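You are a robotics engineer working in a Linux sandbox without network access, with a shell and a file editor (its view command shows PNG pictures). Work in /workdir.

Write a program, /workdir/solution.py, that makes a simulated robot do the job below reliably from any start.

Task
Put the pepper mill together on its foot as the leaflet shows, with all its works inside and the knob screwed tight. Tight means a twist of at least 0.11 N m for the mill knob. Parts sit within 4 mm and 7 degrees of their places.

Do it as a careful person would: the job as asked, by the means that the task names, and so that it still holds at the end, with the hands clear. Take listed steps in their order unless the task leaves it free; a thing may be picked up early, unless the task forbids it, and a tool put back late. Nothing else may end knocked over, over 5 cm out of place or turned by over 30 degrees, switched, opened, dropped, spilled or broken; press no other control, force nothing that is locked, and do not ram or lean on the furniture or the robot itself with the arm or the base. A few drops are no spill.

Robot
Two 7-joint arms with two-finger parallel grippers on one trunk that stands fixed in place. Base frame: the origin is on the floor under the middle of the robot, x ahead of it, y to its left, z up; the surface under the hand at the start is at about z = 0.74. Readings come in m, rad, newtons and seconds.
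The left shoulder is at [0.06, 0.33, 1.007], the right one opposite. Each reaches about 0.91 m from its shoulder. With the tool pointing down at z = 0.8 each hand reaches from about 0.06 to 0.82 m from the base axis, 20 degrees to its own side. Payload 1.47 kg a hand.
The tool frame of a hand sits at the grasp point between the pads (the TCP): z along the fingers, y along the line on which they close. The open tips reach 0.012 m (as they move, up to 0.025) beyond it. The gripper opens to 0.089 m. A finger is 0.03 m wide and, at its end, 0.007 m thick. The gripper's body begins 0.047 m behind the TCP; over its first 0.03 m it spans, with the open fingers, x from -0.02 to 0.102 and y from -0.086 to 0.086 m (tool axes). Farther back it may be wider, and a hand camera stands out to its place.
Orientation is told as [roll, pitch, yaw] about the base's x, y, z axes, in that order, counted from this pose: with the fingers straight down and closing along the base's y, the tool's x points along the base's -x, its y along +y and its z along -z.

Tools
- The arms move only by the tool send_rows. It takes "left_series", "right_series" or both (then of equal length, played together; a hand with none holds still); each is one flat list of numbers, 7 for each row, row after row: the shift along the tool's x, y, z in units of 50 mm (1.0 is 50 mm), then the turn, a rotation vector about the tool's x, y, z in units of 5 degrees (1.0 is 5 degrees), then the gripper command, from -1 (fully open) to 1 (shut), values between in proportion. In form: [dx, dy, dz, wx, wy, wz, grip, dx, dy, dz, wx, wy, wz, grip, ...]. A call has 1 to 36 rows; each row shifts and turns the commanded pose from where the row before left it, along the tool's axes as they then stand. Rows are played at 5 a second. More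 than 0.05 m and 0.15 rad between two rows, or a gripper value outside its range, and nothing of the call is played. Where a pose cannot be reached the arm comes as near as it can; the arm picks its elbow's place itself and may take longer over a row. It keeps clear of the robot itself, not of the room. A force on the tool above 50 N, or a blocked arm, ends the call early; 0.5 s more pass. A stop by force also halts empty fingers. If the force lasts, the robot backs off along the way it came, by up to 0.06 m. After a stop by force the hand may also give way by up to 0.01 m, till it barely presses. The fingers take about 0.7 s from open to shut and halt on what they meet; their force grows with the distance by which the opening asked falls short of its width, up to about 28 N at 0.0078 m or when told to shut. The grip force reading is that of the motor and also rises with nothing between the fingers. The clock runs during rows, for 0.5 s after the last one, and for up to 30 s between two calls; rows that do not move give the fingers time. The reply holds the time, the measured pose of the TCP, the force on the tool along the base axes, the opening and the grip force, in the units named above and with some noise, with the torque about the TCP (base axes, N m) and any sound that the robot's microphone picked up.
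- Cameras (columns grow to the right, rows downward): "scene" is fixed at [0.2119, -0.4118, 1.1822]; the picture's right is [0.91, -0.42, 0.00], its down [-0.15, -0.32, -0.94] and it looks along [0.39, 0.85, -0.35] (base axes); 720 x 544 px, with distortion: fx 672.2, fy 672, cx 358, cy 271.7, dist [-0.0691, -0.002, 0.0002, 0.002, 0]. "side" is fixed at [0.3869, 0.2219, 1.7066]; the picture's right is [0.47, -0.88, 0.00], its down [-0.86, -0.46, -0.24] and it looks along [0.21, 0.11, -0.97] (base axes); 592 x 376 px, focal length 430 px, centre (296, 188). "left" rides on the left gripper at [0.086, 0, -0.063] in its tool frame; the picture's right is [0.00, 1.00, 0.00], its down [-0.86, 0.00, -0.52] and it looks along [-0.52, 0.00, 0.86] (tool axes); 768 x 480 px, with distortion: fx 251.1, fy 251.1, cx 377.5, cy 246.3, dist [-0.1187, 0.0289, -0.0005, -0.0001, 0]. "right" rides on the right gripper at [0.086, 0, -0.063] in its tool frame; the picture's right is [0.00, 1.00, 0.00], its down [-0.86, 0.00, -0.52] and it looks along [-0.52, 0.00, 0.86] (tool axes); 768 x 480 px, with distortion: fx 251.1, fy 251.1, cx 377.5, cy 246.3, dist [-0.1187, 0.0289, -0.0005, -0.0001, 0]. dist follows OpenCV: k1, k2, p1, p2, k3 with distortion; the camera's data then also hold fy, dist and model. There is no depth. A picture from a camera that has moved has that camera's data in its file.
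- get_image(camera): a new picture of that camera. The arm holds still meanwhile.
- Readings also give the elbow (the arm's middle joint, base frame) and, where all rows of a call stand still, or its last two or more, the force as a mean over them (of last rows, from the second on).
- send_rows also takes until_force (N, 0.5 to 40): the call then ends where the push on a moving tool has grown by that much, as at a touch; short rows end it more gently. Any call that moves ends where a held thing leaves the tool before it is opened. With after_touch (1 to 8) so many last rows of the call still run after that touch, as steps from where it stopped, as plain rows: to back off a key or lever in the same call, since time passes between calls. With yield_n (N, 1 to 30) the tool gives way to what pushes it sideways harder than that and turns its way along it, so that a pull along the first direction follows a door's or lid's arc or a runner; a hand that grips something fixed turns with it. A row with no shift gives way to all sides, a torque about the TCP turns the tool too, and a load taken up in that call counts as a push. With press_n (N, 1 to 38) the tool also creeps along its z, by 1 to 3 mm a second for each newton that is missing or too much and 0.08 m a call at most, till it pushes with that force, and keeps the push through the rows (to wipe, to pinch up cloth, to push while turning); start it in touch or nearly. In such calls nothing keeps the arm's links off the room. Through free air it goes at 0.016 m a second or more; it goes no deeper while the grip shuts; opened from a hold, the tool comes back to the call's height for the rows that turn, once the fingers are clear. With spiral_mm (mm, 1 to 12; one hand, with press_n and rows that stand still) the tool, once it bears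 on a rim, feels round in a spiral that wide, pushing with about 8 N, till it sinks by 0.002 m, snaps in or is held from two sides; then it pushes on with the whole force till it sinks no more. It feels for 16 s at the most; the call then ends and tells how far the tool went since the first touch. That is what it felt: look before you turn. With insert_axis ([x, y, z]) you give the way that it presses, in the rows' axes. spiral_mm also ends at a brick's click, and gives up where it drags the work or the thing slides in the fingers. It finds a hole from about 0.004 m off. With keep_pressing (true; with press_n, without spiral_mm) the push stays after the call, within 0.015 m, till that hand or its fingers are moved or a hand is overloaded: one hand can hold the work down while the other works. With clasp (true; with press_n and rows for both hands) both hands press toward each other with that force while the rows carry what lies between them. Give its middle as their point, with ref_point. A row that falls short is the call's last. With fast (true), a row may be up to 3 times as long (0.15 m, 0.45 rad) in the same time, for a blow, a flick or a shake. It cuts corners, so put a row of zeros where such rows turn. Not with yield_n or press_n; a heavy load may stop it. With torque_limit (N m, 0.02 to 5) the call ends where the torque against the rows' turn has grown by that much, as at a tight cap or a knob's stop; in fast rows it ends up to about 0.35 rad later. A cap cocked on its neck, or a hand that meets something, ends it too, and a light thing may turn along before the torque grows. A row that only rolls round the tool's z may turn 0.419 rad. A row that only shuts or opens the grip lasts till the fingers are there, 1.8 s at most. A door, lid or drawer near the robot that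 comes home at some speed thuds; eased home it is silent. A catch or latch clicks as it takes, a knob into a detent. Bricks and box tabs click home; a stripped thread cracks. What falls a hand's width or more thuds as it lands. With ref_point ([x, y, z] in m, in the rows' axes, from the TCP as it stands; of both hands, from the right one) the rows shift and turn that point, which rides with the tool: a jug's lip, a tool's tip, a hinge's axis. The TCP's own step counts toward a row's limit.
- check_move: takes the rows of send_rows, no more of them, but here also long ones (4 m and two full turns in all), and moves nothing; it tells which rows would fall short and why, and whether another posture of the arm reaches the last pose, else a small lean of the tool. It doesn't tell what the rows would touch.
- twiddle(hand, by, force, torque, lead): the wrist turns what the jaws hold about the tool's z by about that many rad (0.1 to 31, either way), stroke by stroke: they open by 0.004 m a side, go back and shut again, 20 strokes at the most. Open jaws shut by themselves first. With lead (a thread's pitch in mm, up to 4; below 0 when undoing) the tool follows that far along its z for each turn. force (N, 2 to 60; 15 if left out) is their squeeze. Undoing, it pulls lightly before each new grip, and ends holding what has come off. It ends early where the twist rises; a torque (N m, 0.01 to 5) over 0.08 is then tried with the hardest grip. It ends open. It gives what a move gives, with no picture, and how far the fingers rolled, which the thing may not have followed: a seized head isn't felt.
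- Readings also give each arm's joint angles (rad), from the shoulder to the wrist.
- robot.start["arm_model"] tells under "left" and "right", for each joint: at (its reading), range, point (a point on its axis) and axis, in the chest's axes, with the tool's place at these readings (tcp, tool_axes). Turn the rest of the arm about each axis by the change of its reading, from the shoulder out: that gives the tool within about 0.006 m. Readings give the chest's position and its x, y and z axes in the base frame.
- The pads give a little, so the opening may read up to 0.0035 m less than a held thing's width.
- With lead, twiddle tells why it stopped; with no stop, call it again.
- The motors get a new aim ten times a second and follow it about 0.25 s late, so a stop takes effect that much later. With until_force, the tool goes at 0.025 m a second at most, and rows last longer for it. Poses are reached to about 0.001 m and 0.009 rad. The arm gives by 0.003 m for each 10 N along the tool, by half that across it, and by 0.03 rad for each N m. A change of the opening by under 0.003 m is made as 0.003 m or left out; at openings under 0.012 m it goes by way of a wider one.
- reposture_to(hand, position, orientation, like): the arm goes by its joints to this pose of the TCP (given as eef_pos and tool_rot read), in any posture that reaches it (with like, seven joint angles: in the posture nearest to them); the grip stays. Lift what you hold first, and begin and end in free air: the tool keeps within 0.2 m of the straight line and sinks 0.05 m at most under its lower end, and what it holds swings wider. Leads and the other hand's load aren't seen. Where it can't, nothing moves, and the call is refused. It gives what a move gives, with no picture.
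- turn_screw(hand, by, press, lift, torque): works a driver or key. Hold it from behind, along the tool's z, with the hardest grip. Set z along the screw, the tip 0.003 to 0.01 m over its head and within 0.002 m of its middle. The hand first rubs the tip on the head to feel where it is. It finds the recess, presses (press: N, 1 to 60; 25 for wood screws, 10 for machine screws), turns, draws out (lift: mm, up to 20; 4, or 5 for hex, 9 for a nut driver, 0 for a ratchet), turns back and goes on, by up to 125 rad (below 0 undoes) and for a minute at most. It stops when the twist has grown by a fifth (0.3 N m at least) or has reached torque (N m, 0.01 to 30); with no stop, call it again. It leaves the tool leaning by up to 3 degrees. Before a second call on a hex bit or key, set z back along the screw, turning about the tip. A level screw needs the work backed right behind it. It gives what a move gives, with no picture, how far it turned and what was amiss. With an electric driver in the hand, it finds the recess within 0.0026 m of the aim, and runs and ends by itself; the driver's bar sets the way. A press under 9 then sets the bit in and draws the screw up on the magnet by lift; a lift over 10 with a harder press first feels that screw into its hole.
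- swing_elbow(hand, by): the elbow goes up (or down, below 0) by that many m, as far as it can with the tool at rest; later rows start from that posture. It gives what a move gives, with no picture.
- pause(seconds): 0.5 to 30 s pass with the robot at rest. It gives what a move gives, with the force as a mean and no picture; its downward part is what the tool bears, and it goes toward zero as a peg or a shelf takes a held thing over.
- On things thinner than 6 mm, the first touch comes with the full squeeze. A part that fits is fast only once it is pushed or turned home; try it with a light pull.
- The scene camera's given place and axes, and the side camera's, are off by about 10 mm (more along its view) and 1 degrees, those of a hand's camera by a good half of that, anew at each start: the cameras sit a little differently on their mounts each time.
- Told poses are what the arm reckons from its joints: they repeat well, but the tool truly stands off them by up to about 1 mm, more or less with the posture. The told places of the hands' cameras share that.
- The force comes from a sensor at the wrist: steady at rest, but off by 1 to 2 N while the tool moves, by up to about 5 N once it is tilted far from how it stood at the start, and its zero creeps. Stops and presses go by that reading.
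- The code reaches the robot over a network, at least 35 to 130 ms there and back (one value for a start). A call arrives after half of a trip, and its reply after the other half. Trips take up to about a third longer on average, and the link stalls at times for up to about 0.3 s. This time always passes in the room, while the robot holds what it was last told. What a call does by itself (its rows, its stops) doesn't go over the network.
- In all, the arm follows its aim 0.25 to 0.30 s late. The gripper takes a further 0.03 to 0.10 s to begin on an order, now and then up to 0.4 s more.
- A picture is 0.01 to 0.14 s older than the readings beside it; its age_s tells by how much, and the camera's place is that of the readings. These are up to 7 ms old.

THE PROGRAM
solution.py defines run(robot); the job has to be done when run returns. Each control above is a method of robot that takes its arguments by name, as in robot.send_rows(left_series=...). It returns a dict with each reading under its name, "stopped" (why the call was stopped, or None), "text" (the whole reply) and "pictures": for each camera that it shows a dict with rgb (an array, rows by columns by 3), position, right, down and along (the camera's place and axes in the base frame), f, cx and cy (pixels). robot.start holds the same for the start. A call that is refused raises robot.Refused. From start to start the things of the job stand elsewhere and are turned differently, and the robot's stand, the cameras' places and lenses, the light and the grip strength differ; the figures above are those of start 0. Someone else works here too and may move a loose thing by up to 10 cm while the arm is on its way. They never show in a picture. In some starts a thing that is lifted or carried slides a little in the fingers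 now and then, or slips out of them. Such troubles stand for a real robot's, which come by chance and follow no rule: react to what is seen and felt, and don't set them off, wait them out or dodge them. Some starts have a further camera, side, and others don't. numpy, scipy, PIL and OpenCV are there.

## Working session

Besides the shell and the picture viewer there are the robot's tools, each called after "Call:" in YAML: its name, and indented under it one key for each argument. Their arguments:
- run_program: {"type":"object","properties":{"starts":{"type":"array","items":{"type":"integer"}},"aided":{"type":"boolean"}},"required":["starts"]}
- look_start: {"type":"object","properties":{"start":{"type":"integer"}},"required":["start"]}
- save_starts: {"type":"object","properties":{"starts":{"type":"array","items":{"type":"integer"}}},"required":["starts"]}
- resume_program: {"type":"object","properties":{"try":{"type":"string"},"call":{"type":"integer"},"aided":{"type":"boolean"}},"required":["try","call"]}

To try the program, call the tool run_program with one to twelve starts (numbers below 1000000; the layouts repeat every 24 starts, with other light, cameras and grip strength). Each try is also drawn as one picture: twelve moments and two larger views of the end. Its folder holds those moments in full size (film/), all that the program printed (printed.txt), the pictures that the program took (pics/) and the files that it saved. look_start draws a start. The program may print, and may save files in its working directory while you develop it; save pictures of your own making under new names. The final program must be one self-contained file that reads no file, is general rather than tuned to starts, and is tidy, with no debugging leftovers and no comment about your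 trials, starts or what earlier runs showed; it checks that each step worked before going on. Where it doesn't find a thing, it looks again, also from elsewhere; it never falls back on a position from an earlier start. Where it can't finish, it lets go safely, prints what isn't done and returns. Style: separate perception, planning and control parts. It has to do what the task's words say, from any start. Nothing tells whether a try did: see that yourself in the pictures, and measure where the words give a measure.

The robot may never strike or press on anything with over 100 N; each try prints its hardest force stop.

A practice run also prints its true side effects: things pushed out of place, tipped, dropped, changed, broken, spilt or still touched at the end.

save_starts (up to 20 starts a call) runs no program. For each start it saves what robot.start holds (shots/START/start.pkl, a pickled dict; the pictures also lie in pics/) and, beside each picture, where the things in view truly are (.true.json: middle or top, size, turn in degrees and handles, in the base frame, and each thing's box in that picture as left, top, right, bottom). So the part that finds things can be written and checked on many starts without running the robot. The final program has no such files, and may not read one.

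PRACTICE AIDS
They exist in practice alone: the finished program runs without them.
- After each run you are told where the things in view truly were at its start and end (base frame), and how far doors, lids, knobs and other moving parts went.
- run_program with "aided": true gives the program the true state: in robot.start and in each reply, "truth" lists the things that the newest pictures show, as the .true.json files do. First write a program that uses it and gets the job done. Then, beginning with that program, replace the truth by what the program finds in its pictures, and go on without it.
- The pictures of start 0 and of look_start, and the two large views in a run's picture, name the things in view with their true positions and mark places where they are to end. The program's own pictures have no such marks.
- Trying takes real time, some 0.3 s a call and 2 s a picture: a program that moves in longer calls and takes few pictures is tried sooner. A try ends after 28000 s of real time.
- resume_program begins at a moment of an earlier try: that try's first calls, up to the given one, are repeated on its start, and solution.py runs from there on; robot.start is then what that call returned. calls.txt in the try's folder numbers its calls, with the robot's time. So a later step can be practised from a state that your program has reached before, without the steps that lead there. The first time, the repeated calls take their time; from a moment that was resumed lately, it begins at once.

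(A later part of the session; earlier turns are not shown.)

```bash
cd /workdir; cat > /tmp/a.py <<'E'
import json,glob,pickle
import numpy as np
for s in range(24):
    T={}
    for f in glob.glob(f'shots/{s}/pics/*.true.json'):
        for t in json.load(open(f))['things']:
            T[(t['name'],tuple(t['centre']))]=t
    st=pickle.load(open(f'shots/{s}/start.pkl','rb'))
    print('==',s,st['left_eef_pos'],st['left_tool_rot'],st['right_eef_pos'],st['right_tool_rot'],list(st['pictures']), 'f',st['pictures']['left']['f'],st['pictures']['right']['f'])
    for k,t in sorted(T.items()):
        if any(w in t['name'] for w in ['mill','burr','guide','maple','drive','brass']):
            print('   %-14s'%t['name'],t['centre'],t['size'],t['yaw'],t['tilt'])
    print('   others',[(t['name'],t['centre'][:2]) for k,t in sorted(T.items()) if not any(w in t['name'] for w in ['mill','burr','guide','maple','drive','brass'])])
E
python3 /tmp/a.py
```

```text
== 0 [0.4127, 0.5046, 1.0969] [-0.002, -0.003, -0.002] [0.4997, -0.0118, 1.0793] [0.0, 0.0, 0.0] ['scene', 'right', 'left', 'side'] f 251.1 251.1
   brass spacer   [0.686, 0.256, 0.744] [0.02, 0.02, 0.008] 31.0 0
   drive disc     [0.624, 0.305, 0.744] [0.028, 0.028, 0.008] -75.0 0
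   maple band     [0.747, 0.375, 0.746] [0.057, 0.057, 0.012] 28.0 0
   mill barrel    [0.542, 0.134, 0.775] [0.055, 0.055, 0.07] -126.0 0
   mill collar    [0.635, 0.074, 0.748] [0.051, 0.051, 0.016] -151.0 0
   mill foot      [0.503, 0.34, 0.827] [0.058, 0.058, 0.175] -74.0 0
   mill head      [0.633, 0.518, 0.759] [0.057, 0.057, 0.038] -94.0 0
   mill knob      [0.648, 0.187, 0.75] [0.022, 0.022, 0.02] 121.0 0
   mill spring    [0.672, 0.323, 0.748] [0.014, 0.014, 0.016] -67.0 0
   ring burr      [0.756, 0.231, 0.749] [0.032, 0.032, 0.018] -83.0 0
   shaft guide    [0.571, 0.276, 0.744] [0.031, 0.031, 0.009] 179.0 0
   others [('clamp knob', [0.555, -0.276]), ('clamp knob', [0.555, -0.21]), ('cork collar', [0.58, -0.118]), ('rim pad', [0.73, -0.128]), ('tea light holder', [0.61, 0.667])]
== 1 [0.4676, 0.4731, 1.0755] [0.0, 0.0, 0.0] [0.5168, 0.0164, 0.997] [0.0, 0.0, 0.0] ['scene', 'right', 'left', 'side'] f 251.1 251.1
   brass spacer   [0.729, 0.134, 0.744] [0.02, 0.02, 0.008] 134.0 0
   drive disc     [0.665, 0.161, 0.744] [0.028, 0.028, 0.008] -91.0 0
   maple band     [0.626, 0.288, 0.746] [0.057, 0.057, 0.012] -43.0 0
   mill barrel    [0.529, -0.016, 0.775] [0.055, 0.055, 0.07] 94.0 0
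   mill collar    [0.537, 0.335, 0.748] [0.051, 0.051, 0.016] -92.0 0
   mill foot      [0.532, 0.23, 0.827] [0.058, 0.058, 0.175] 71.0 0
   mill head      [0.575, 0.435, 0.759] [0.057, 0.057, 0.038] -138.0 0
   mill knob      [0.712, 0.589, 0.75] [0.022, 0.022, 0.02] -117.0 0
   mill spring    [0.59, 0.01, 0.748] [0.014, 0.014, 0.016] 41.0 0
   ring burr      [0.722, 0.357, 0.749] [0.032, 0.032, 0.018] -155.0 0
   shaft guide    [0.581, 0.08, 0.744] [0.031, 0.031, 0.009] 31.0 0
   others [('clamp knob', [0.555, -0.276]), ('clamp knob', [0.555, -0.21]), ('cork collar', [0.58, -0.118]), ('rim pad', [0.73, -0.128]), ('tea light holder', [0.61, 0.667])]
== 2 [0.3726, 0.5013, 1.1036] [0.002, 0.0, -0.002] [0.4624, -0.0243, 1.0589] [0.0, 0.0, 0.0] ['scene', 'right', 'left', 'side'] f 251.1 251.1
   brass spacer   [0.754, 0.26, 0.744] [0.02, 0.02, 0.008] -92.0 0
   drive disc     [0.579, 0.2, 0.744] [0.028, 0.028, 0.008] 148.0 0
   maple band     [0.602, 0.506, 0.746] [0.057, 0.057, 0.012] 151.0 0
   mill barrel    [0.56, 0.1, 0.775] [0.055, 0.055, 0.07] -172.0 0
   mill collar    [0.757, 0.465, 0.748] [0.051, 0.051, 0.016] -113.0 0
   mill foot      [0.684, 0.377, 0.827] [0.058, 0.058, 0.175] 161.0 0
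   mill head      [0.76, 0.193, 0.759] [0.057, 0.057, 0.038] 14.0 0
   mill knob      [0.781, 0.341, 0.75] [0.022, 0.022, 0.02] 45.0 0
   mill spring    [0.715, 0.058, 0.748] [0.014, 0.014, 0.016] 54.0 0
   ring burr      [0.683, -0.015, 0.749] [0.032, 0.032, 0.018] 180.0 0
   shaft guide    [0.661, 0.098, 0.744] [0.031, 0.031, 0.009] -62.0 0
   others [('clamp knob', [0.555, -0.276]), ('clamp knob', [0.555, -0.21]), ('cork collar', [0.58, -0.118]), ('rim pad', [0.73, -0.128])]
== 3 [0.4046, 0.4966, 1.051] [0.0, 0.0, -0.002] [0.5603, -0.4575, 0.9951] [0.0, 0.0, 0.0] ['scene', 'right', 'left', 'side'] f 251.1 251.1
   brass spacer   [0.675, -0.021, 0.744] [0.02, 0.02, 0.008] -13.0 0
   drive disc     [0.547, 0.048, 0.744] [0.028, 0.028, 0.008] 76.0 0
   maple band     [0.543, 0.322, 0.746] [0.057, 0.057, 0.012] -81.0 0
   mill barrel    [0.699, 0.101, 0.775] [0.055, 0.055, 0.07] 153.0 0
   mill collar    [0.646, 0.405, 0.748] [0.051, 0.051, 0.016] 142.0 0
   mill foot      [0.619, 0.532, 0.827] [0.058, 0.058, 0.175] 48.0 0
   mill head      [0.639, 0.195, 0.759] [0.057, 0.057, 0.038] -118.0 0
   mill knob      [0.717, 0.317, 0.75] [0.022, 0.022, 0.02] 95.0 0
   mill spring    [0.717, 0.183, 0.748] [0.014, 0.014, 0.016] 108.0 0
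   ring burr      [0.761, 0.402, 0.749] [0.032, 0.032, 0.018] -41.0 0
   shaft guide    [0.741, 0.01, 0.744] [0.031, 0.031, 0.009] -142.0 0
   others [('clamp knob', [0.555, -0.276]), ('clamp knob', [0.555, -0.21]), ('clamp ring', [0.715, -0.323]), ('doughnut chuck leaflet', [0.883, -0.498]), ('small tenoned bowl', [0.595, -0.731])]
== 4 [0.3176, 0.4775, 1.0802] [0.002, 0.002, 0.0] [0.4577, 0.0664, 1.0443] [0.002, 0.0, 0.0] ['scene', 'right', 'left', 'side'] f 251.1 251.1
   brass spacer   [0.732, 0.073, 0.744] [0.02, 0.02, 0.008] -107.0 0
   drive disc     [0.627, 0.128, 0.744] [0.028, 0.028, 0.008] 7.0 0
   maple band     [0.532, 0.278, 0.746] [0.057, 0.057, 0.012] -72.0 0
   mill barrel    [0.582, -0.014, 0.775] [0.055, 0.055, 0.07] -71.0 0
   mill collar    [0.627, 0.225, 0.748] [0.051, 0.051, 0.016] 69.0 0
   mill foot      [0.618, 0.497, 0.827] [0.058, 0.058, 0.175] -178.0 0
   mill head      [0.522, 0.574, 0.759] [0.057, 0.057, 0.038] -23.0 0
   mill knob      [0.722, 0.348, 0.75] [0.022, 0.022, 0.02] -171.0 0
   mill spring    [0.737, 0.138, 0.748] [0.014, 0.014, 0.016] 58.0 0
   ring burr      [0.74, 0.188, 0.749] [0.032, 0.032, 0.018] 148.0 0
   shaft guide    [0.692, 0.469, 0.744] [0.031, 0.031, 0.009] -172.0 0
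   others [('clamp knob', [0.555, -0.21]), ('cork collar', [0.58, -0.118]), ('rim pad', [0.73, -0.128])]
== 5 [0.4036, 0.5172, 1.0673] [0.0, 0.0, 0.0] [0.4569, 0.0762, 1.0218] [0.002, -0.001, -0.002] ['scene', 'right', 'left', 'side'] f 251.1 251.1
   brass spacer   [0.611, 0.328, 0.744] [0.02, 0.02, 0.008] -176.0 0
   drive disc     [0.526, 0.161, 0.744] [0.028, 0.028, 0.008] 148.0 0
   maple band     [0.703, 0.525, 0.746] [0.057, 0.057, 0.012] 139.0 0
   mill barrel    [0.635, 0.124, 0.775] [0.055, 0.055, 0.07] 21.0 0
   mill collar    [0.712, 0.417, 0.748] [0.051, 0.051, 0.016] 109.0 0
   mill foot      [0.582, 0.415, 0.827] [0.058, 0.058, 0.175] -51.0 0
   mill head      [0.57, 0.507, 0.759] [0.057, 0.057, 0.038] -173.0 0
   mill knob      [0.797, 0.501, 0.75] [0.022, 0.022, 0.02] 159.0 0
   mill spring    [0.625, 0.015, 0.748] [0.014, 0.014, 0.016] -149.0 0
   ring burr      [0.59, 0.242, 0.749] [0.032, 0.032, 0.018] -9.0 0
   shaft guide    [0.684, 0.268, 0.744] [0.031, 0.031, 0.009] 131.0 0
   others [('clamp knob', [0.555, -0.226]), ('clamp knob', [0.555, -0.16]), ('cork collar', [0.58, -0.068]), ('rim pad', [0.73, -0.078]), ('tea light holder', [0.61, 0.717])]
== 6 [0.3757, 0.5462, 1.1032] [0.0, -0.002, 0.0] [0.5295, 0.0208, 0.9968] [0.002, 0.0, 0.0] ['scene', 'right', 'left', 'side'] f 251.1 251.1
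   brass spacer   [0.717, 0.216, 0.744] [0.02, 0.02, 0.008] 4.0 0
   drive disc     [0.71, 0.133, 0.744] [0.028, 0.028, 0.008] -78.0 0
   maple band     [0.667, 0.435, 0.746] [0.057, 0.057, 0.012] 95.0 0
   mill barrel    [0.534, 0.096, 0.775] [0.055, 0.055, 0.07] -70.0 0
   mill collar    [0.512, 0.384, 0.748] [0.051, 0.051, 0.016] -56.0 0
   mill foot      [0.616, 0.294, 0.827] [0.058, 0.058, 0.175] -176.0 0
   mill head      [0.711, 0.52, 0.759] [0.057, 0.057, 0.038] 3.0 0
   mill knob      [0.686, 0.371, 0.75] [0.022, 0.022, 0.02] 162.0 0
   mill spring    [0.687, 0.064, 0.748] [0.014, 0.014, 0.016] 73.0 0
   pepper mill leaflet [0.883, 0.254, 0.887] [0.42, 0.121, 0.295] -90.0 0
   ring burr      [0.56, 0.211, 0.749] [0.032, 0.032, 0.018] -128.0 0
   shaft guide    [0.722, 0.307, 0.744] [0.031, 0.031, 0.009] -143.0 0
   others [('clamp knob', [0.555, -0.276]), ('clamp knob', [0.555, -0.21]), ('cork collar', [0.58, -0.118]), ('rim pad', [0.73, -0.128])]
== 7 [0.4237, 0.442, 1.0763] [0.0, 0.002, -0.002] [0.4618, -0.0328, 1.001] [0.0, 0.0, 0.0] ['scene', 'right', 'left', 'side'] f 251.1 251.1
   brass spacer   [0.615, 0.359, 0.744] [0.02, 0.02, 0.008] -86.0 0
   drive disc     [0.759, 0.401, 0.744] [0.028, 0.028, 0.008] 59.0 0
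   maple band     [0.54, 0.35, 0.746] [0.057, 0.057, 0.012] 124.0 0
   mill barrel    [0.578, -0.008, 0.775] [0.055, 0.055, 0.07] 55.0 0
   mill collar    [0.721, 0.285, 0.748] [0.051, 0.051, 0.016] -169.0 0
   mill foot      [0.619, 0.124, 0.827] [0.058, 0.058, 0.175] 137.0 0
   mill head      [0.683, 0.461, 0.759] [0.057, 0.057, 0.038] 155.0 0
   mill knob      [0.542, 0.11, 0.75] [0.022, 0.022, 0.02] 77.0 0
   mill spring    [0.7, 0.036, 0.748] [0.014, 0.014, 0.016] -117.0 0
   ring burr      [0.633, 0.209, 0.749] [0.032, 0.032, 0.018] -82.0 0
   shaft guide    [0.64, 0.312, 0.744] [0.031, 0.031, 0.009] 98.0 0
   others [('clamp knob', [0.555, -0.276]), ('clamp knob', [0.555, -0.21]), ('cork collar', [0.58, -0.118]), ('rim pad', [0.73, -0.128]), ('tea light holder', [0.61, 0.667])]
== 8 [0.376, 0.44, 1.0908] [0.0, 0.0, 0.0] [0.4625, -0.006, 1.059] [0.0, 0.0, 0.0] ['scene', 'right', 'left', 'side'] f 251.1 251.1
   brass spacer   [0.753, 0.44, 0.744] [0.02, 0.02, 0.008] 91.0 0
   drive disc     [0.567, 0.376, 0.744] [0.028, 0.028, 0.008] -132.0 0
   maple band     [0.642, 0.419, 0.746] [0.057, 0.057, 0.012] 90.0 0
   mill barrel    [0.699, 0.346, 0.775] [0.055, 0.055, 0.07] -87.0 0
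   mill collar    [0.545, 0.571, 0.748] [0.051, 0.051, 0.016] -36.0 0
   mill foot      [0.691, 0.228, 0.827] [0.058, 0.058, 0.175] 77.0 0
   mill head      [0.724, 0.567, 0.759] [0.057, 0.057, 0.038] -123.0 0
   mill knob      [0.771, 0.208, 0.75] [0.022, 0.022, 0.02] 145.0 0
   mill spring    [0.558, 0.021, 0.748] [0.014, 0.014, 0.016] 140.0 0
   ring burr      [0.657, 0.143, 0.749] [0.032, 0.032, 0.018] -95.0 0
   shaft guide    [0.771, 0.299, 0.744] [0.031, 0.031, 0.009] -34.0 0
   others [('clamp knob', [0.555, -0.276]), ('clamp knob', [0.555, -0.21]), ('cork collar', [0.58, -0.118]), ('rim pad', [0.73, -0.128])]
== 9 [0.3903, 0.5085, 1.103] [0.0, 0.0, 0.0] [0.4628, 0.0076, 1.0392] [0.0, 0.0, 0.0] ['scene', 'right', 'left', 'side'] f 251.1 251.1
   brass spacer   [0.832, 0.046, 0.744] [0.02, 0.02, 0.008] 7.0 0
   drive disc     [0.694, 0.045, 0.744] [0.028, 0.028, 0.008] -101.0 0
   maple band     [0.609, 0.589, 0.746] [0.057, 0.057, 0.012] 180.0 0
   mill barrel    [0.659, 0.213, 0.775] [0.055, 0.055, 0.07] -60.0 0
   mill collar    [0.751, 0.357, 0.748] [0.051, 0.051, 0.016] 93.0 0
   mill foot      [0.684, 0.124, 0.827] [0.058, 0.058, 0.175] 162.0 0
   mill head      [0.65, 0.426, 0.759] [0.057, 0.057, 0.038] -100.0 0
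   mill knob      [0.534, 0.303, 0.75] [0.022, 0.022, 0.02] 70.0 0
   mill spring    [0.555, 0.1, 0.748] [0.014, 0.014, 0.016] -174.0 0
   ring burr      [0.741, 0.285, 0.749] [0.032, 0.032, 0.018] -121.0 0
   shaft guide    [0.746, 0.198, 0.744] [0.031, 0.031, 0.009] -68.0 0
   others [('clamp knob', [0.555, -0.276]), ('clamp knob', [0.555, -0.21]), ('cork collar', [0.58, -0.118]), ('rim pad', [0.73, -0.128]), ('tea light holder', [0.61, 0.667])]
== 10 [0.3826, 0.4735, 1.1027] [-0.002, 0.002, -0.002] [0.4626, 0.0082, 1.0047] [0.0, 0.0, 0.0] ['scene', 'right', 'left', 'side'] f 251.1 251.1
   brass spacer   [0.618, -0.031, 0.744] [0.02, 0.02, 0.008] -142.0 0
   drive disc     [0.687, 0.222, 0.744] [0.028, 0.028, 0.008] 9.0 0
   maple band     [0.557, 0.547, 0.746] [0.057, 0.057, 0.012] 158.0 0
   mill barrel    [0.528, 0.122, 0.775] [0.055, 0.055, 0.07] 100.0 0
   mill collar    [0.681, 0.558, 0.748] [0.051, 0.051, 0.016] -82.0 0
   mill foot      [0.698, 0.111, 0.827] [0.058, 0.058, 0.175] -112.0 0
   mill head      [0.606, 0.438, 0.759] [0.057, 0.057, 0.038] -144.0 0
   mill knob      [0.737, 0.039, 0.75] [0.022, 0.022, 0.02] 5.0 0
   mill spring    [0.657, 0.323, 0.748] [0.014, 0.014, 0.016] 42.0 0
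   ring burr      [0.736, 0.395, 0.749] [0.032, 0.032, 0.018] -109.0 0
   shaft guide    [0.72, 0.334, 0.744] [0.031, 0.031, 0.009] -97.0 0
   others [('clamp knob', [0.555, -0.276]), ('clamp knob', [0.555, -0.21]), ('cork collar', [0.58, -0.118]), ('rim pad', [0.73, -0.128])]
== 11 [0.4281, 0.4768, 1.0134] [0.0, 0.0, 0.002] [0.4596, 0.0539, 1.0439] [0.0, 0.0, 0.0] ['scene', 'right', 'left', 'side'] f 251.1 251.1
   brass spacer   [0.745, 0.248, 0.744] [0.02, 0.02, 0.008] 70.0 0
   drive disc     [0.605, 0.201, 0.744] [0.028, 0.028, 0.008] -110.0 0
   maple band     [0.58, 0.558, 0.746] [0.057, 0.057, 0.012] 29.0 0
   mill barrel    [0.666, 0.308, 0.775] [0.055, 0.055, 0.07] 0.0 0
   mill collar    [0.696, 0.1, 0.748] [0.051, 0.051, 0.016] -73.0 0
   mill foot      [0.524, 0.301, 0.827] [0.058, 0.058, 0.175] -38.0 0
   mill head      [0.648, 0.451, 0.759] [0.057, 0.057, 0.038] 79.0 0
   mill knob      [0.755, 0.474, 0.75] [0.022, 0.022, 0.02] -171.0 0
   mill spring    [0.597, 0.009, 0.748] [0.014, 0.014, 0.016] -179.0 0
   ring burr      [0.513, 0.425, 0.749] [0.032, 0.032, 0.018] -122.0 0
   shaft guide    [0.738, 0.299, 0.744] [0.031, 0.031, 0.009] 168.0 0
   others [('clamp knob', [0.555, -0.21]), ('cork collar', [0.58, -0.118]), ('rim pad', [0.73, -0.128]), ('tea light holder', [0.61, 0.667]), ('tea light holder', [0.72, 0.667])]
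== 12 [0.4518, 0.4545, 1.0331] [0.0, 0.0, 0.0] [0.5112, 0.0068, 1.0116] [0.0, -0.002, 0.0] ['scene', 'right', 'left', 'side'] f 251.1 251.1
   brass spacer   [0.665, 0.293, 0.744] [0.02, 0.02, 0.008] -92.0 0
   drive disc     [0.631, 0.404, 0.744] [0.028, 0.028, 0.008] 122.0 0
   maple band     [0.547, 0.226, 0.746] [0.057, 0.057, 0.012] 180.0 0
   mill barrel    [0.537, 0.003, 0.775] [0.055, 0.055, 0.07] -116.0 0
   mill collar    [0.749, 0.37, 0.748] [0.051, 0.051, 0.016] -52.0 0
   mill foot      [0.737, 0.138, 0.827] [0.058, 0.058, 0.175] 23.0 0
   mill head      [0.632, 0.497, 0.759] [0.057, 0.057, 0.038] -75.0 0
   mill knob      [0.548, 0.461, 0.75] [0.022, 0.022, 0.02] -166.0 0
   mill spring    [0.663, 0.222, 0.748] [0.014, 0.014, 0.016] 154.0 0
   ring burr      [0.769, 0.269, 0.749] [0.032, 0.032, 0.018] -133.0 0
   shaft guide    [0.714, -0.024, 0.744] [0.031, 0.031, 0.009] 60.0 0
   others [('clamp knob', [0.555, -0.276]), ('clamp knob', [0.555, -0.21]), ('cork collar', [0.58, -0.118]), ('rim pad', [0.73, -0.128]), ('tea light holder', [0.61, 0.667])]
== 13 [0.4426, 0.4646, 1.0899] [-0.002, 0.002, 0.002] [0.4608, 0.0403, 1.0084] [0.0, 0.0, 0.0] ['scene', 'right', 'left', 'side'] f 251.1 251.1
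   brass spacer   [0.811, -0.012, 0.744] [0.02, 0.02, 0.008] -137.0 0
   drive disc     [0.58, 0.24, 0.744] [0.028, 0.028, 0.008] -22.0 0
   maple band     [0.549, 0.565, 0.746] [0.057, 0.057, 0.012] 52.0 0
   mill barrel    [0.677, 0.089, 0.775] [0.055, 0.055, 0.07] -138.0 0
   mill collar    [0.563, 0.154, 0.748] [0.051, 0.051, 0.016] -14.0 0
   mill foot      [0.682, 0.501, 0.827] [0.058, 0.058, 0.175] -30.0 0
   mill head      [0.688, 0.22, 0.759] [0.057, 0.057, 0.038] 16.0 0
   mill knob      [0.677, 0.393, 0.75] [0.022, 0.022, 0.02] -177.0 0
   mill spring    [0.664, 0.291, 0.748] [0.014, 0.014, 0.016] -23.0 0
   ring burr      [0.544, 0.036, 0.749] [0.032, 0.032, 0.018] 146.0 0
   shaft guide    [0.574, 0.491, 0.744] [0.031, 0.031, 0.009] 95.0 0
   others [('clamp knob', [0.555, -0.276]), ('clamp knob', [0.555, -0.21]), ('cork collar', [0.58, -0.118]), ('rim pad', [0.73, -0.128]), ('tea light holder', [0.61, 0.667])]
== 14 [0.4527, 0.4537, 0.9983] [0.0, -0.002, 0.0] [0.5301, -0.0035, 1.0088] [-0.002, -0.002, -0.002] ['scene', 'right', 'left', 'side'] f 251.1 251.1
   brass spacer   [0.591, 0.316, 0.744] [0.02, 0.02, 0.008] -90.0 0
   drive disc     [0.73, 0.084, 0.744] [0.028, 0.028, 0.008] -171.0 0
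   maple band     [0.602, 0.436, 0.746] [0.057, 0.057, 0.012] 60.0 0
   mill barrel    [0.543, -0.023, 0.775] [0.055, 0.055, 0.07] 97.0 0
   mill collar    [0.715, 0.267, 0.748] [0.051, 0.051, 0.016] -111.0 0
   mill foot      [0.615, 0.088, 0.827] [0.058, 0.058, 0.175] -44.0 0
   mill head      [0.552, 0.226, 0.759] [0.057, 0.057, 0.038] -71.0 0
   mill knob      [0.678, 0.508, 0.75] [0.022, 0.022, 0.02] -6.0 0
   mill spring    [0.748, 0.375, 0.748] [0.014, 0.014, 0.016] 35.0 0
   ring burr      [0.517, 0.49, 0.749] [0.032, 0.032, 0.018] 127.0 0
   shaft guide    [0.716, 0.191, 0.744] [0.031, 0.031, 0.009] 121.0 0
   others [('clamp knob', [0.555, -0.276]), ('clamp knob', [0.555, -0.21]), ('cork collar', [0.58, -0.118]), ('rim pad', [0.73, -0.128]), ('tea light holder', [0.61, 0.667])]
== 15 [0.4119, 0.4932, 1.0706] [0.0, 0.0, 0.0] [0.4618, 0.0233, 1.0965] [0.0, 0.0, 0.0] ['scene', 'right', 'left', 'side'] f 251.1 251.1
   brass spacer   [0.641, 0.201, 0.744] [0.02, 0.02, 0.008] -45.0 0
   drive disc     [0.583, 0.193, 0.744] [0.028, 0.028, 0.008] 164.0 0
   maple band     [0.62, 0.508, 0.746] [0.057, 0.057, 0.012] 52.0 0
   mill barrel    [0.729, 0.094, 0.775] [0.055, 0.055, 0.07] 126.0 0
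   mill collar    [0.557, 0.372, 0.748] [0.051, 0.051, 0.016] 27.0 0
   mill foot      [0.752, 0.231, 0.827] [0.058, 0.058, 0.175] -83.0 0
   mill head      [0.749, 0.528, 0.759] [0.057, 0.057, 0.038] -71.0 0
   mill knob      [0.629, 0.385, 0.75] [0.022, 0.022, 0.02] -40.0 0
   mill spring    [0.515, 0.029, 0.748] [0.014, 0.014, 0.016] -137.0 0
   ring burr      [0.531, 0.288, 0.749] [0.032, 0.032, 0.018] -13.0 0
   shaft guide    [0.676, 0.287, 0.744] [0.031, 0.031, 0.009] 119.0 0
   others [('clamp knob', [0.555, -0.21]), ('cork collar', [0.58, -0.118]), ('tea light holder', [0.61, 0.667])]
== 16 [0.3739, 0.4602, 1.073] [0.002, -0.002, 0.0] [0.542, 0.0042, 0.9983] [0.0, 0.0, 0.0] ['scene', 'right', 'left', 'side'] f 251.1 251.1
   brass spacer   [0.72, 0.078, 0.744] [0.02, 0.02, 0.008] 122.0 0
   drive disc     [0.638, -0.025, 0.744] [0.028, 0.028, 0.008] -103.0 0
   maple band     [0.577, 0.262, 0.746] [0.057, 0.057, 0.012] 69.0 0
   mill barrel    [0.691, 0.179, 0.775] [0.055, 0.055, 0.07] -140.0 0
   mill collar    [0.562, 0.564, 0.748] [0.051, 0.051, 0.016] 144.0 0
   mill foot      [0.604, 0.383, 0.827] [0.058, 0.058, 0.175] -170.0 0
   mill head      [0.705, 0.49, 0.759] [0.057, 0.057, 0.038] -44.0 0
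   mill knob      [0.626, 0.529, 0.75] [0.022, 0.022, 0.02] -166.0 0
   mill spring    [0.643, 0.1, 0.748] [0.014, 0.014, 0.016] 14.0 0
   ring burr      [0.51, 0.137, 0.749] [0.032, 0.032, 0.018] 131.0 0
   shaft guide    [0.678, 0.272, 0.744] [0.031, 0.031, 0.009] 66.0 0
   others [('clamp knob', [0.555, -0.276]), ('clamp knob', [0.555, -0.21]), ('clamp ring', [0.715, -0.323]), ('cork collar', [0.58, -0.118]), ('rim pad', [0.73, -0.128])]
== 17 [0.4275, 0.412, 1.0611] [0.002, 0.0, 0.0] [0.4617, 0.0257, 1.0657] [0.002, 0.0, 0.0] ['scene', 'right', 'left', 'side'] f 251.1 251.1
   brass spacer   [0.604, 0.073, 0.744] [0.02, 0.02, 0.008] -87.0 0
   drive disc     [0.81, 0.036, 0.744] [0.028, 0.028, 0.008] -21.0 0
   maple band     [0.616, 0.233, 0.746] [0.057, 0.057, 0.012] -80.0 0
   mill barrel    [0.727, 0.137, 0.775] [0.055, 0.055, 0.07] -168.0 0
   mill collar    [0.638, 0.54, 0.748] [0.051, 0.051, 0.016] 38.0 0
   mill foot      [0.614, 0.149, 0.827] [0.058, 0.058, 0.175] 174.0 0
   mill head      [0.727, 0.353, 0.759] [0.057, 0.057, 0.038] 49.0 0
   mill knob      [0.604, 0.397, 0.75] [0.022, 0.022, 0.02] -78.0 0
   mill spring    [0.541, 0.254, 0.748] [0.014, 0.014, 0.016] -36.0 0
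   ring burr      [0.701, 0.262, 0.749] [0.032, 0.032, 0.018] 81.0 0
   shaft guide    [0.582, 0.024, 0.744] [0.031, 0.031, 0.009] -108.0 0
   others [('clamp knob', [0.555, -0.276]), ('clamp knob', [0.555, -0.21]), ('cork collar', [0.58, -0.118]), ('rim pad', [0.73, -0.128]), ('tea light holder', [0.61, 0.667])]
== 18 [0.4346, 0.4492, 1.0875] [0.0, 0.0, 0.0] [0.4592, 0.0566, 0.9954] [0.0, 0.0, 0.002] ['scene', 'right', 'left', 'side'] f 251.1 251.1
   brass spacer   [0.606, 0.137, 0.744] [0.02, 0.02, 0.008] -75.0 0
   drive disc     [0.562, 0.132, 0.744] [0.028, 0.028, 0.008] 5.0 0
   maple band     [0.584, 0.484, 0.746] [0.057, 0.057, 0.012] -64.0 0
   mill barrel    [0.744, 0.277, 0.775] [0.055, 0.055, 0.07] -126.0 0
   mill collar    [0.652, 0.306, 0.748] [0.051, 0.051, 0.016] -47.0 0
   mill foot      [0.699, 0.072, 0.827] [0.058, 0.058, 0.175] -135.0 0
   mill head      [0.736, 0.552, 0.759] [0.057, 0.057, 0.038] 53.0 0
   mill knob      [0.652, 0.393, 0.75] [0.022, 0.022, 0.02] -8.0 0
   mill spring    [0.739, 0.434, 0.748] [0.014, 0.014, 0.016] 102.0 0
   ring burr      [0.648, 0.22, 0.749] [0.032, 0.032, 0.018] -102.0 0
   shaft guide    [0.867, 0.06, 0.744] [0.031, 0.031, 0.009] -136.0 0
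   others [('clamp knob', [0.555, -0.226]), ('clamp knob', [0.555, -0.16]), ('cork collar', [0.58, -0.068]), ('rim pad', [0.73, -0.078])]
== 19 [0.3961, 0.5037, 1.0394] [0.0, 0.0, 0.0] [0.4624, 0.0206, 1.0601] [0.002, -0.002, 0.002] ['scene', 'right', 'left', 'side'] f 251.1 251.1
   brass spacer   [0.771, 0.255, 0.744] [0.02, 0.02, 0.008] 115.0 0
   drive disc     [0.577, 0.481, 0.744] [0.028, 0.028, 0.008] 172.0 0
   maple band     [0.697, 0.56, 0.746] [0.057, 0.057, 0.012] 145.0 0
   mill barrel    [0.708, 0.224, 0.775] [0.055, 0.055, 0.07] 76.0 0
   mill collar    [0.562, 0.571, 0.748] [0.051, 0.051, 0.016] 24.0 0
   mill foot      [0.71, 0.327, 0.827] [0.058, 0.058, 0.175] -7.0 0
   mill head      [0.697, 0.426, 0.759] [0.057, 0.057, 0.038] 68.0 0
   mill knob      [0.603, 0.166, 0.75] [0.022, 0.022, 0.02] -105.0 0
   mill spring    [0.648, 0.099, 0.748] [0.014, 0.014, 0.016] 75.0 0
   ring burr      [0.562, -0.014, 0.749] [0.032, 0.032, 0.018] 157.0 0
   shaft guide    [0.569, 0.273, 0.744] [0.031, 0.031, 0.009] -128.0 0
   others [('clamp knob', [0.555, -0.276]), ('clamp knob', [0.555, -0.21]), ('cork collar', [0.58, -0.118]), ('rim pad', [0.73, -0.128]), ('tea light holder', [0.61, 0.667])]
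== 20 [0.3769, 0.378, 1.0722] [-0.002, 0.002, 0.001] [0.4612, 0.0412, 1.0296] [0.0, 0.0, 0.0] ['scene', 'right', 'left', 'side'] f 251.1 251.1
   brass spacer   [0.635, 0.246, 0.744] [0.02, 0.02, 0.008] 8.0 0
   drive disc     [0.699, 0.052, 0.744] [0.028, 0.028, 0.008] -35.0 0
   maple band     [0.69, 0.577, 0.746] [0.057, 0.057, 0.012] 151.0 0
   mill barrel    [0.551, 0.085, 0.775] [0.055, 0.055, 0.07] -13.0 0
   mill collar    [0.748, 0.474, 0.748] [0.051, 0.051, 0.016] 22.0 0
   mill foot      [0.659, 0.429, 0.827] [0.058, 0.058, 0.175] 148.0 0
   mill head      [0.614, 0.176, 0.759] [0.057, 0.057, 0.038] 99.0 0
   mill knob      [0.761, 0.318, 0.75] [0.022, 0.022, 0.02] 119.0 0
   mill spring    [0.677, -0.033, 0.748] [0.014, 0.014, 0.016] 64.0 0
   ring burr      [0.709, 0.161, 0.749] [0.032, 0.032, 0.018] -155.0 0
   shaft guide    [0.679, 0.348, 0.744] [0.031, 0.031, 0.009] -97.0 0
   others [('clamp knob', [0.555, -0.276]), ('clamp knob', [0.555, -0.21]), ('cork collar', [0.58, -0.118]), ('rim pad', [0.73, -0.128])]
== 21 [0.3066, 0.4626, 1.0394] [-0.002, 0.0, 0.0] [0.3901, 0.0341, 1.0705] [0.0, 0.0, 0.0] ['scene', 'right', 'left', 'side'] f 251.1 251.1
   brass spacer   [0.72, 0.243, 0.744] [0.02, 0.02, 0.008] -73.0 0
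   drive disc     [0.644, 0.325, 0.744] [0.028, 0.028, 0.008] -173.0 0
   maple band     [0.569, 0.372, 0.746] [0.057, 0.057, 0.012] -173.0 0
   mill barrel    [0.609, 0.066, 0.775] [0.055, 0.055, 0.07] 162.0 0
   mill collar    [0.64, 0.191, 0.748] [0.051, 0.051, 0.016] -29.0 0
   mill foot      [0.708, 0.398, 0.827] [0.058, 0.058, 0.175] -68.0 0
   mill head      [0.608, 0.471, 0.759] [0.057, 0.057, 0.038] 59.0 0
   mill knob      [0.775, 0.277, 0.75] [0.022, 0.022, 0.02] -92.0 0
   mill spring    [0.498, 0.351, 0.748] [0.014, 0.014, 0.016] 167.0 0
   ring burr      [0.673, 0.552, 0.749] [0.032, 0.032, 0.018] 105.0 0
   shaft guide    [0.554, 0.232, 0.744] [0.031, 0.031, 0.009] 101.0 0
   others [('clamp knob', [0.555, -0.21]), ('cork collar', [0.58, -0.118])]
== 22 [0.4135, 0.4901, 1.0605] [0.0, -0.002, 0.002] [0.3895, -0.0385, 1.0844] [0.0, 0.0, 0.0] ['scene', 'right', 'left', 'side'] f 251.1 251.1
   brass spacer   [0.771, -0.002, 0.744] [0.02, 0.02, 0.008] -111.0 0
   drive disc     [0.658, 0.301, 0.744] [0.028, 0.028, 0.008] 95.0 0
   maple band     [0.636, 0.482, 0.746] [0.057, 0.057, 0.012] 13.0 0
   mill barrel    [0.756, 0.134, 0.775] [0.055, 0.055, 0.07] 82.0 0
   mill collar    [0.527, 0.257, 0.748] [0.051, 0.051, 0.016] -31.0 0
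   mill foot      [0.594, 0.154, 0.827] [0.058, 0.058, 0.175] -146.0 0
   mill head      [0.744, 0.426, 0.759] [0.057, 0.057, 0.038] 92.0 0
   mill knob      [0.698, 0.253, 0.75] [0.022, 0.022, 0.02] -145.0 0
   mill spring    [0.749, 0.062, 0.748] [0.014, 0.014, 0.016] -8.0 0
   ring burr      [0.69, 0.11, 0.749] [0.032, 0.032, 0.018] -77.0 0
   shaft guide    [0.581, -0.028, 0.744] [0.031, 0.031, 0.009] -17.0 0
   others [('clamp knob', [0.555, -0.276]), ('clamp knob', [0.555, -0.21]), ('cork collar', [0.58, -0.118]), ('tea light holder', [0.61, 0.667])]
== 23 [0.3894, 0.3745, 1.0494] [-0.002, 0.0, 0.003] [0.4592, 0.0501, 1.0042] [0.0, 0.0, 0.0] ['scene', 'right', 'left', 'side'] f 251.1 251.1
   brass spacer   [0.615, 0.166, 0.744] [0.02, 0.02, 0.008] 63.0 0
   drive disc     [0.696, 0.268, 0.744] [0.028, 0.028, 0.008] -79.0 0
   maple band     [0.59, 0.503, 0.746] [0.057, 0.057, 0.012] 45.0 0
   mill barrel    [0.601, 0.326, 0.775] [0.055, 0.055, 0.07] 92.0 0
   mill collar    [0.562, 0.241, 0.748] [0.051, 0.051, 0.016] 82.0 0
   mill foot      [0.672, 0.026, 0.827] [0.058, 0.058, 0.175] -22.0 0
   mill head      [0.753, 0.556, 0.759] [0.057, 0.057, 0.038] -91.0 0
   mill knob      [0.772, 0.274, 0.75] [0.022, 0.022, 0.02] -71.0 0
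   mill spring    [0.66, 0.483, 0.748] [0.014, 0.014, 0.016] -54.0 0
   ring burr      [0.676, 0.39, 0.749] [0.032, 0.032, 0.018] 29.0 0
   shaft guide    [0.532, 0.065, 0.744] [0.031, 0.031, 0.009] -57.0 0
   others [('clamp knob', [0.555, -0.276]), ('clamp knob', [0.555, -0.21]), ('cork collar', [0.58, -0.118]), ('rim pad', [0.73, -0.128])]
```

```bash
cd /workdir; mkdir -p dev; cat > /tmp/a.py <<'E'
import cv2,numpy as np
ims=[cv2.resize(cv2.imread(f'shots/{s}/pics/000_scene.png'),(540,408),interpolation=cv2.INTER_AREA) for s in range(12)]
cv2.imwrite('dev/m1.png',np.vstack([np.hstack(ims[i*3:i*3+3]) for i in range(4)]))
E
python3 /tmp/a.py
```

```text
(no output)
```

View /workdir/dev/m1.png

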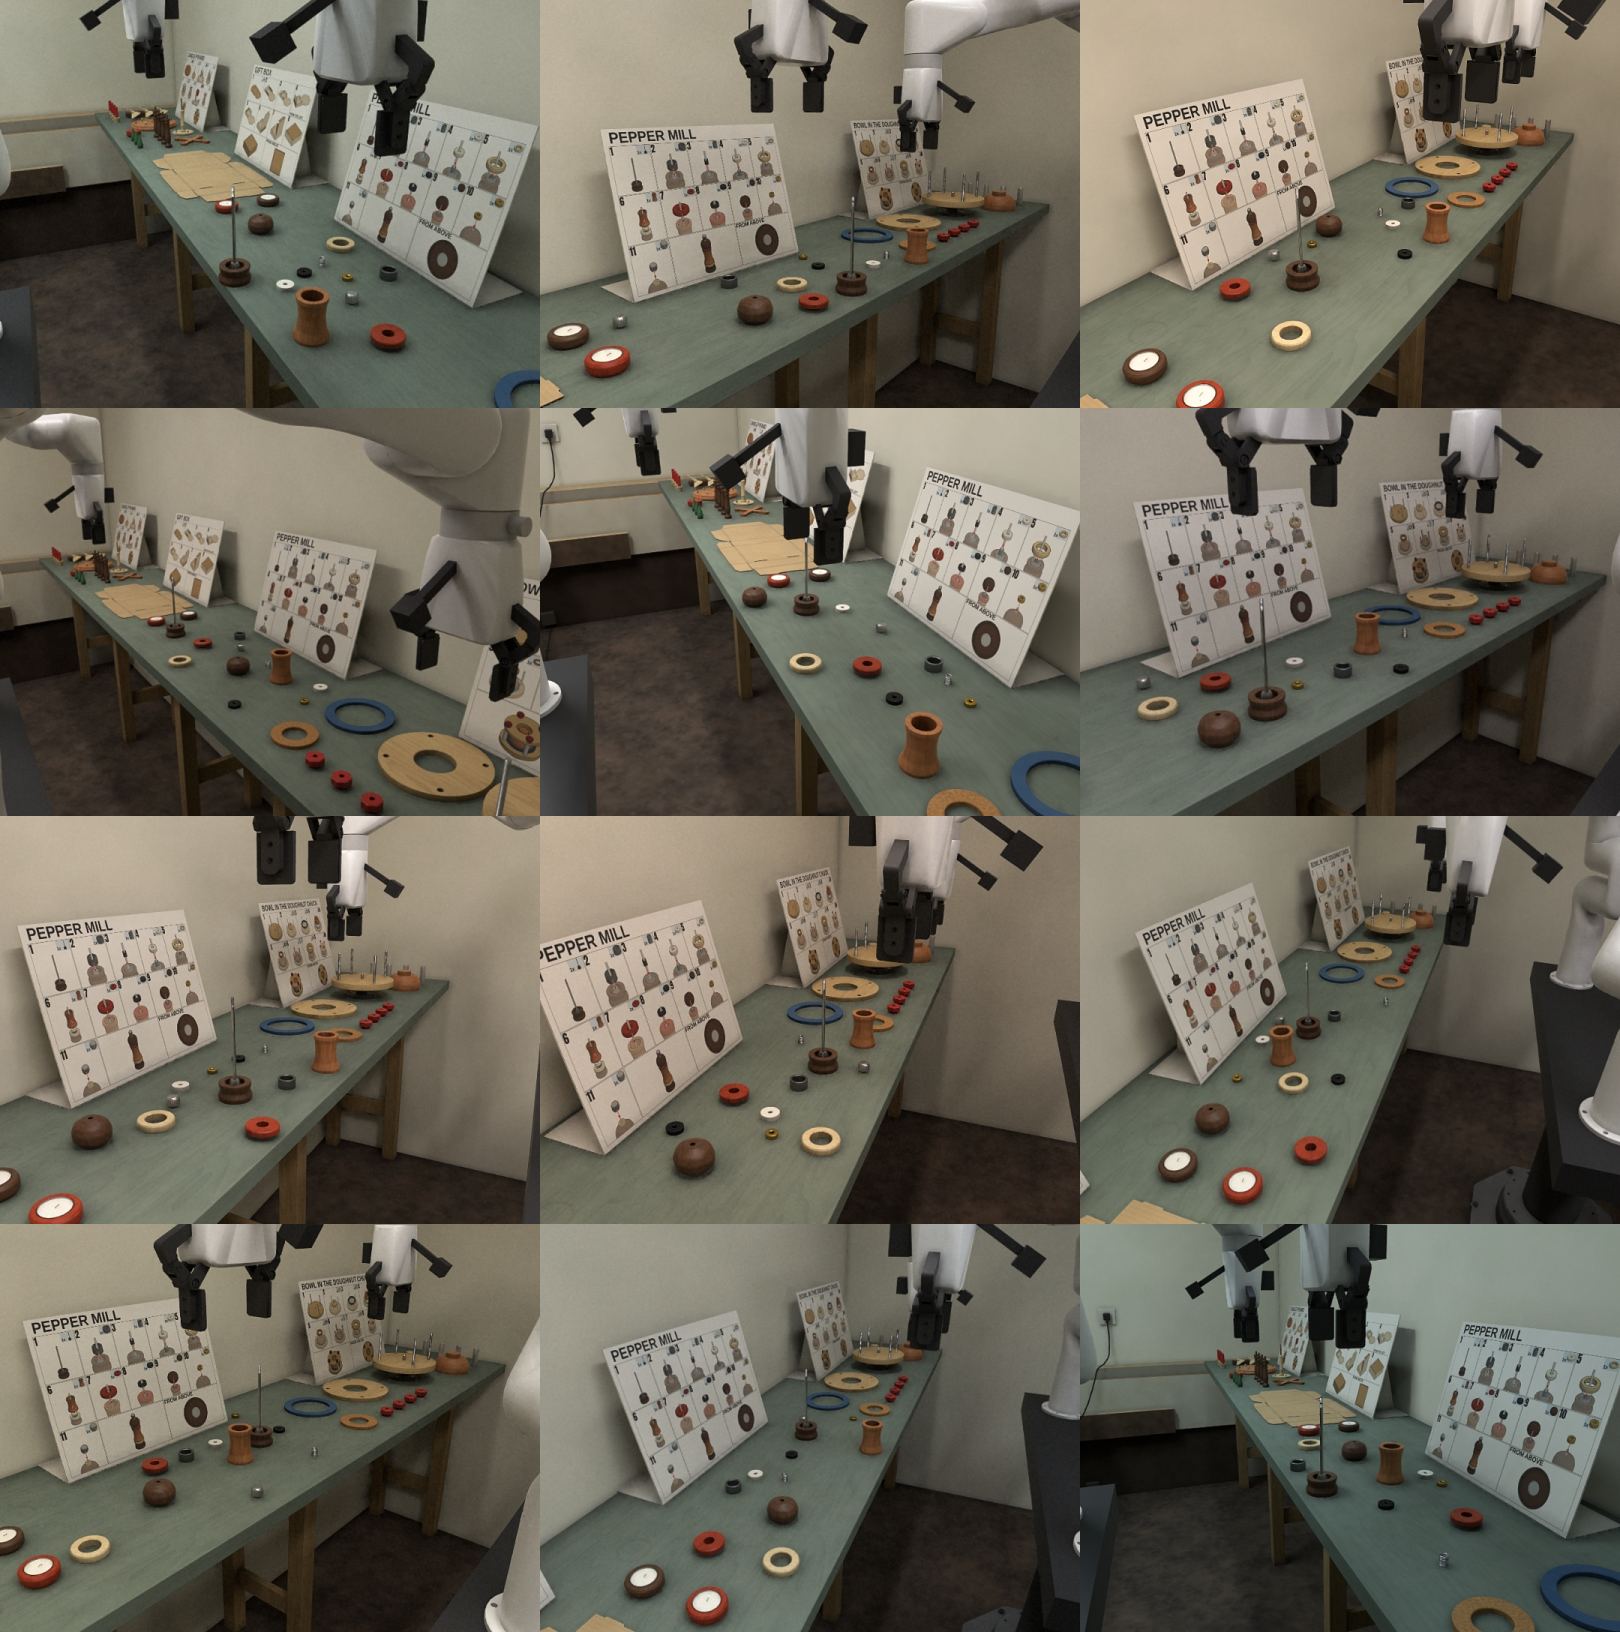

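```bash
cd /workdir; cat > dev/lib0.py <<'E'
import numpy as np, cv2, pickle
from scipy.spatial.transform import Rotation as Rot
R0=np.diag([-1.,1.,-1.])
def rpy(r,p,y): return Rot.from_euler('xyz',[r,p,y]).as_matrix()@R0
def rad(d): return np.radians(d)
class Arm:
    def __init__(s,robot,name):
        s.robot=robot; s.name=name; s.grip=-1.; s.last=robot.start
    def pose(s):
        return np.array(s.last[s.name+'_eef_pos']), rpy(*s.last[s.name+'_tool_rot'])
    def rows(s,p1,R1,grip=None,step=0.04,astep=0.12):
        p0,Ra=s.pose(); p1=np.array(p1,float)
        if R1 is None: R1=Ra
        rv=Rot.from_matrix(Ra.T@R1).as_rotvec()
        n=max(1,int(np.ceil(max(np.linalg.norm(p1-p0)/step,np.linalg.norm(rv)/astep))))
        out=[];R=Ra
        if grip is not None: s.grip=grip
        for i in range(n):
            d=R.T@(p1-p0)/n
            out.append(list(d/0.05)+list(np.degrees(rv/n)/5)+[s.grip])
            R=R@Rot.from_rotvec(rv/n).as_matrix()
        return out
    def send(s,rows,**kw):
        for i in range(0,len(rows),36):
            s.last=s.robot.send_rows(**{s.name+'_series':[float(v) for r in rows[i:i+36] for v in r]},**kw)
            if s.last['stopped']: print('STOPPED',s.last['stopped']); break
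        return s.last
    def go(s,p,R=None,grip=None,step=0.04,astep=0.12,**kw):
        r=s.send(s.rows(p,R,grip,step,astep),**kw)
        q,Rq=s.pose()
        e=np.linalg.norm(q-p); a=0 if R is None else np.degrees(Rot.from_matrix(Rq.T@R).magnitude())
        if e>0.002 or a>1: print('go',np.round(p,3),'err mm',np.round((q-p)*1e3,1),'deg',round(a,1))
        return r
    def setgrip(s,g,n=1):
        s.grip=g; return s.send([[0,0,0,0,0,0,g]]*n)
E
cat dev/lib0.py > solution.py; cat >> solution.py <<'E'
def run(robot):
    L=Arm(robot,'left')
    print(robot.start.keys())
    R=rpy(0,rad(-40),0)
    r=L.go([0.62,0.25,1.05],R)
    print(r['text']); print(r.keys(), r['pictures'].keys())
    r=robot.get_image(camera='left'); print(r['text'],r.keys())
    for y,z in [(0.37,0.99),(0.25,0.99),(0.13,0.99),(0.13,0.90),(0.25,0.90),(0.37,0.90)]:
        x=0.80 if z>0.95 else 0.775
        L.go([x,y,z],R); robot.get_image(camera='left')
    r=L.go([0.7,0.25,1.05],R)
    robot.get_image(camera='scene')
E
```

```text
(no output)
```

Call:
run_program:
  starts: [1]

```text
start 1: the program ran to its end; ended at 16 s after 16 calls; force stops 0; side effects: none; picture: runs/003_start1/film.png
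truly, at the start (base frame, m): mill foot middle [0.532, 0.23, 0.827], turned 71.0 degrees; ring burr middle [0.722, 0.357, 0.749], turned -155.0 degrees; mill spring middle [0.59, 0.01, 0.748], turned 41.0 degrees; shaft guide middle [0.581, 0.08, 0.744], turned 31.0 degrees; maple band middle [0.626, 0.288, 0.746], turned -43.0 degrees; mill barrel middle [0.529, -0.016, 0.775], turned 94.0 degrees; mill collar middle [0.537, 0.335, 0.748], turned -92.0 degrees; drive disc middle [0.665, 0.161, 0.744], turned -91.0 degrees; mill head middle [0.575, 0.435, 0.759], turned -138.0 degrees; brass spacer middle [0.729, 0.134, 0.744], turned 134.0 degrees; mill knob middle [0.712, 0.589, 0.75], turned -117.0 degrees; cork collar middle [0.58, -0.118, 0.744], turned -90.0 degrees; clamp knob middle [0.555, -0.21, 0.749], turned -90.0 degrees; rim pad middle [0.73, -0.128, 0.744], turned -90.0 degrees; clamp knob middle [0.555, -0.276, 0.749], turned -90.0 degrees; tea light holder middle [0.61, 0.667, 0.749], turned -90.0 degrees
truly, at the end (base frame, m): mill foot middle [0.532, 0.23, 0.827], turned 71.0 degrees; ring burr middle [0.722, 0.357, 0.749], turned -155.0 degrees; mill spring middle [0.59, 0.01, 0.748], turned 41.0 degrees; shaft guide middle [0.581, 0.08, 0.744], turned 31.0 degrees; maple band middle [0.626, 0.288, 0.746], turned -43.0 degrees; mill barrel middle [0.529, -0.016, 0.775], turned 94.0 degrees; mill collar middle [0.537, 0.335, 0.748], turned -92.0 degrees; drive disc middle [0.665, 0.161, 0.744], turned -91.0 degrees; mill head middle [0.575, 0.435, 0.759], turned -138.0 degrees; brass spacer middle [0.729, 0.134, 0.744], turned 134.0 degrees; mill knob middle [0.712, 0.589, 0.75], turned -117.0 degrees; pepper mill leaflet middle [0.83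, 0.314, 0.887], turned -91.0 degrees; cork collar middle [0.58, -0.118, 0.744], turned -90.0 degrees; clamp knob middle [0.555, -0.21, 0.749], turned -90.0 degrees; rim pad middle [0.73, -0.128, 0.744], turned -90.0 degrees; clamp knob middle [0.555, -0.276, 0.749], turned -90.0 degrees
dict_keys(['stopped', 'text', 't', 'left_eef_pos', 'left_tool_rot', 'left_contact_force', 'left_wrist_torque', 'left_finger_gap', 'left_gripper_force', 'left_joint angles', 'left_elbow', 'right_eef_pos', 'right_tool_rot', 'right_contact_force', 'right_wrist_torque', 'right_finger_gap', 'right_gripper_force', 'right_joint angles', 'right_elbow', 'chest position', 'chest axes', 'pictures', 'arm_model'])
t: 2.2
left_eef_pos: [0.6195, 0.2497, 1.0495]
left_tool_rot: [-0.002, -0.694, 0.0]
left_contact_force: [0.2, 0.1, 0.5]
left_wrist_torque: [0.0, 0.06, 0.02]
left_finger_gap: 0.0888
left_gripper_force: 0.1
left_joint angles: [-1.004, -0.278, 1.131, 2.225, 0.353, 0.361, 3.058]
left_elbow: [0.068, 0.2548, 1.2951]
right_eef_pos: [0.5169, 0.0161, 0.997]
right_tool_rot: [0.0, 0.0, -0.002]
right_contact_force: [-0.1, 0.1, 0.1]
right_wrist_torque: [-0.02, -0.01, -0.01]
right_finger_gap: 0.0888
right_gripper_force: 0.0
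right_joint angles: [0.393, 0.353, 0.314, 1.518, -0.112, 1.29, -2.421]
right_elbow: [0.19, -0.2578, 1.265]
left joints allow a turn about the tool's z of: [6.283, -0.524]
chest position: [0.0, -0.0002, 1.007]
chest axes: [[1.0, -0.0001, 0.0], [0.0001, 1.0, 0.0], [0.0, 0.0, 1.0]]
dict_keys(['stopped', 'text', 't', 'left_eef_pos', 'left_tool_rot', 'left_contact_force', 'left_wrist_torque', 'left_finger_gap', 'left_gripper_force', 'left_joint angles', 'left_elbow', 'right_eef_pos', 'right_tool_rot', 'right_contact_force', 'right_wrist_torque', 'right_finger_gap', 'right_gripper_force', 'right_joint angles', 'right_elbow', "left joints allow a turn about the tool's z of", 'chest position', 'chest axes', 'pictures']) dict_keys([])
taken dict_keys(['stopped', 'text', 'taken', 'pictures'])
go [0.8  0.13 0.99] err mm [ 0.   2.3 -0.4] deg 0.2
go [0.775 0.13  0.9  ] err mm [ 5.2  0.9 18.2] deg 0.1
```

```bash
cd /workdir; ls runs/003_start1 runs/003_start1/pics; cat runs/003_start1/calls.txt | cut -c1-200 | head -8; cat > /tmp/a.py <<'E'
import cv2,numpy as np,glob
fs=sorted(glob.glob('runs/003_start1/pics/*left.png'))
print(fs)
ims=[cv2.imread(f) for f in fs[-6:]]
cv2.imwrite('dev/m1.png',np.vstack([np.hstack(ims[i*2:i*2+2]) for i in range(3)]))
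E
python3 /tmp/a.py
```

```text
runs/003_start1:
calls.txt
film
film.png
pics
printed.txt
solution.py

runs/003_start1/pics:
000_left.json
000_left.png
000_right.json
000_right.png
000_scene.json
000_scene.png
000_side.json
000_side.png
002_left.json
002_left.png
004_left.json
004_left.png
007_left.json
007_left.png
009_left.json
009_left.png
011_left.json
011_left.png
013_left.json
013_left.png
016_left.json
016_left.png
018_scene.json
018_scene.png
1 2.2 s send_rows
2 2.3 s get_image
3 4.9 s send_rows
4 5.0 s get_image
5 6.5 s send_rows
6 6.5 s get_image
7 7.7 s send_rows
8 7.7 s get_image
['runs/003_start1/pics/000_left.png', 'runs/003_start1/pics/002_left.png', 'runs/003_start1/pics/004_left.png', 'runs/003_start1/pics/007_left.png', 'runs/003_start1/pics/009_left.png', 'runs/003_start1/pics/011_left.png', 'runs/003_start1/pics/013_left.png', 'runs/003_start1/pics/016_left.png']
```

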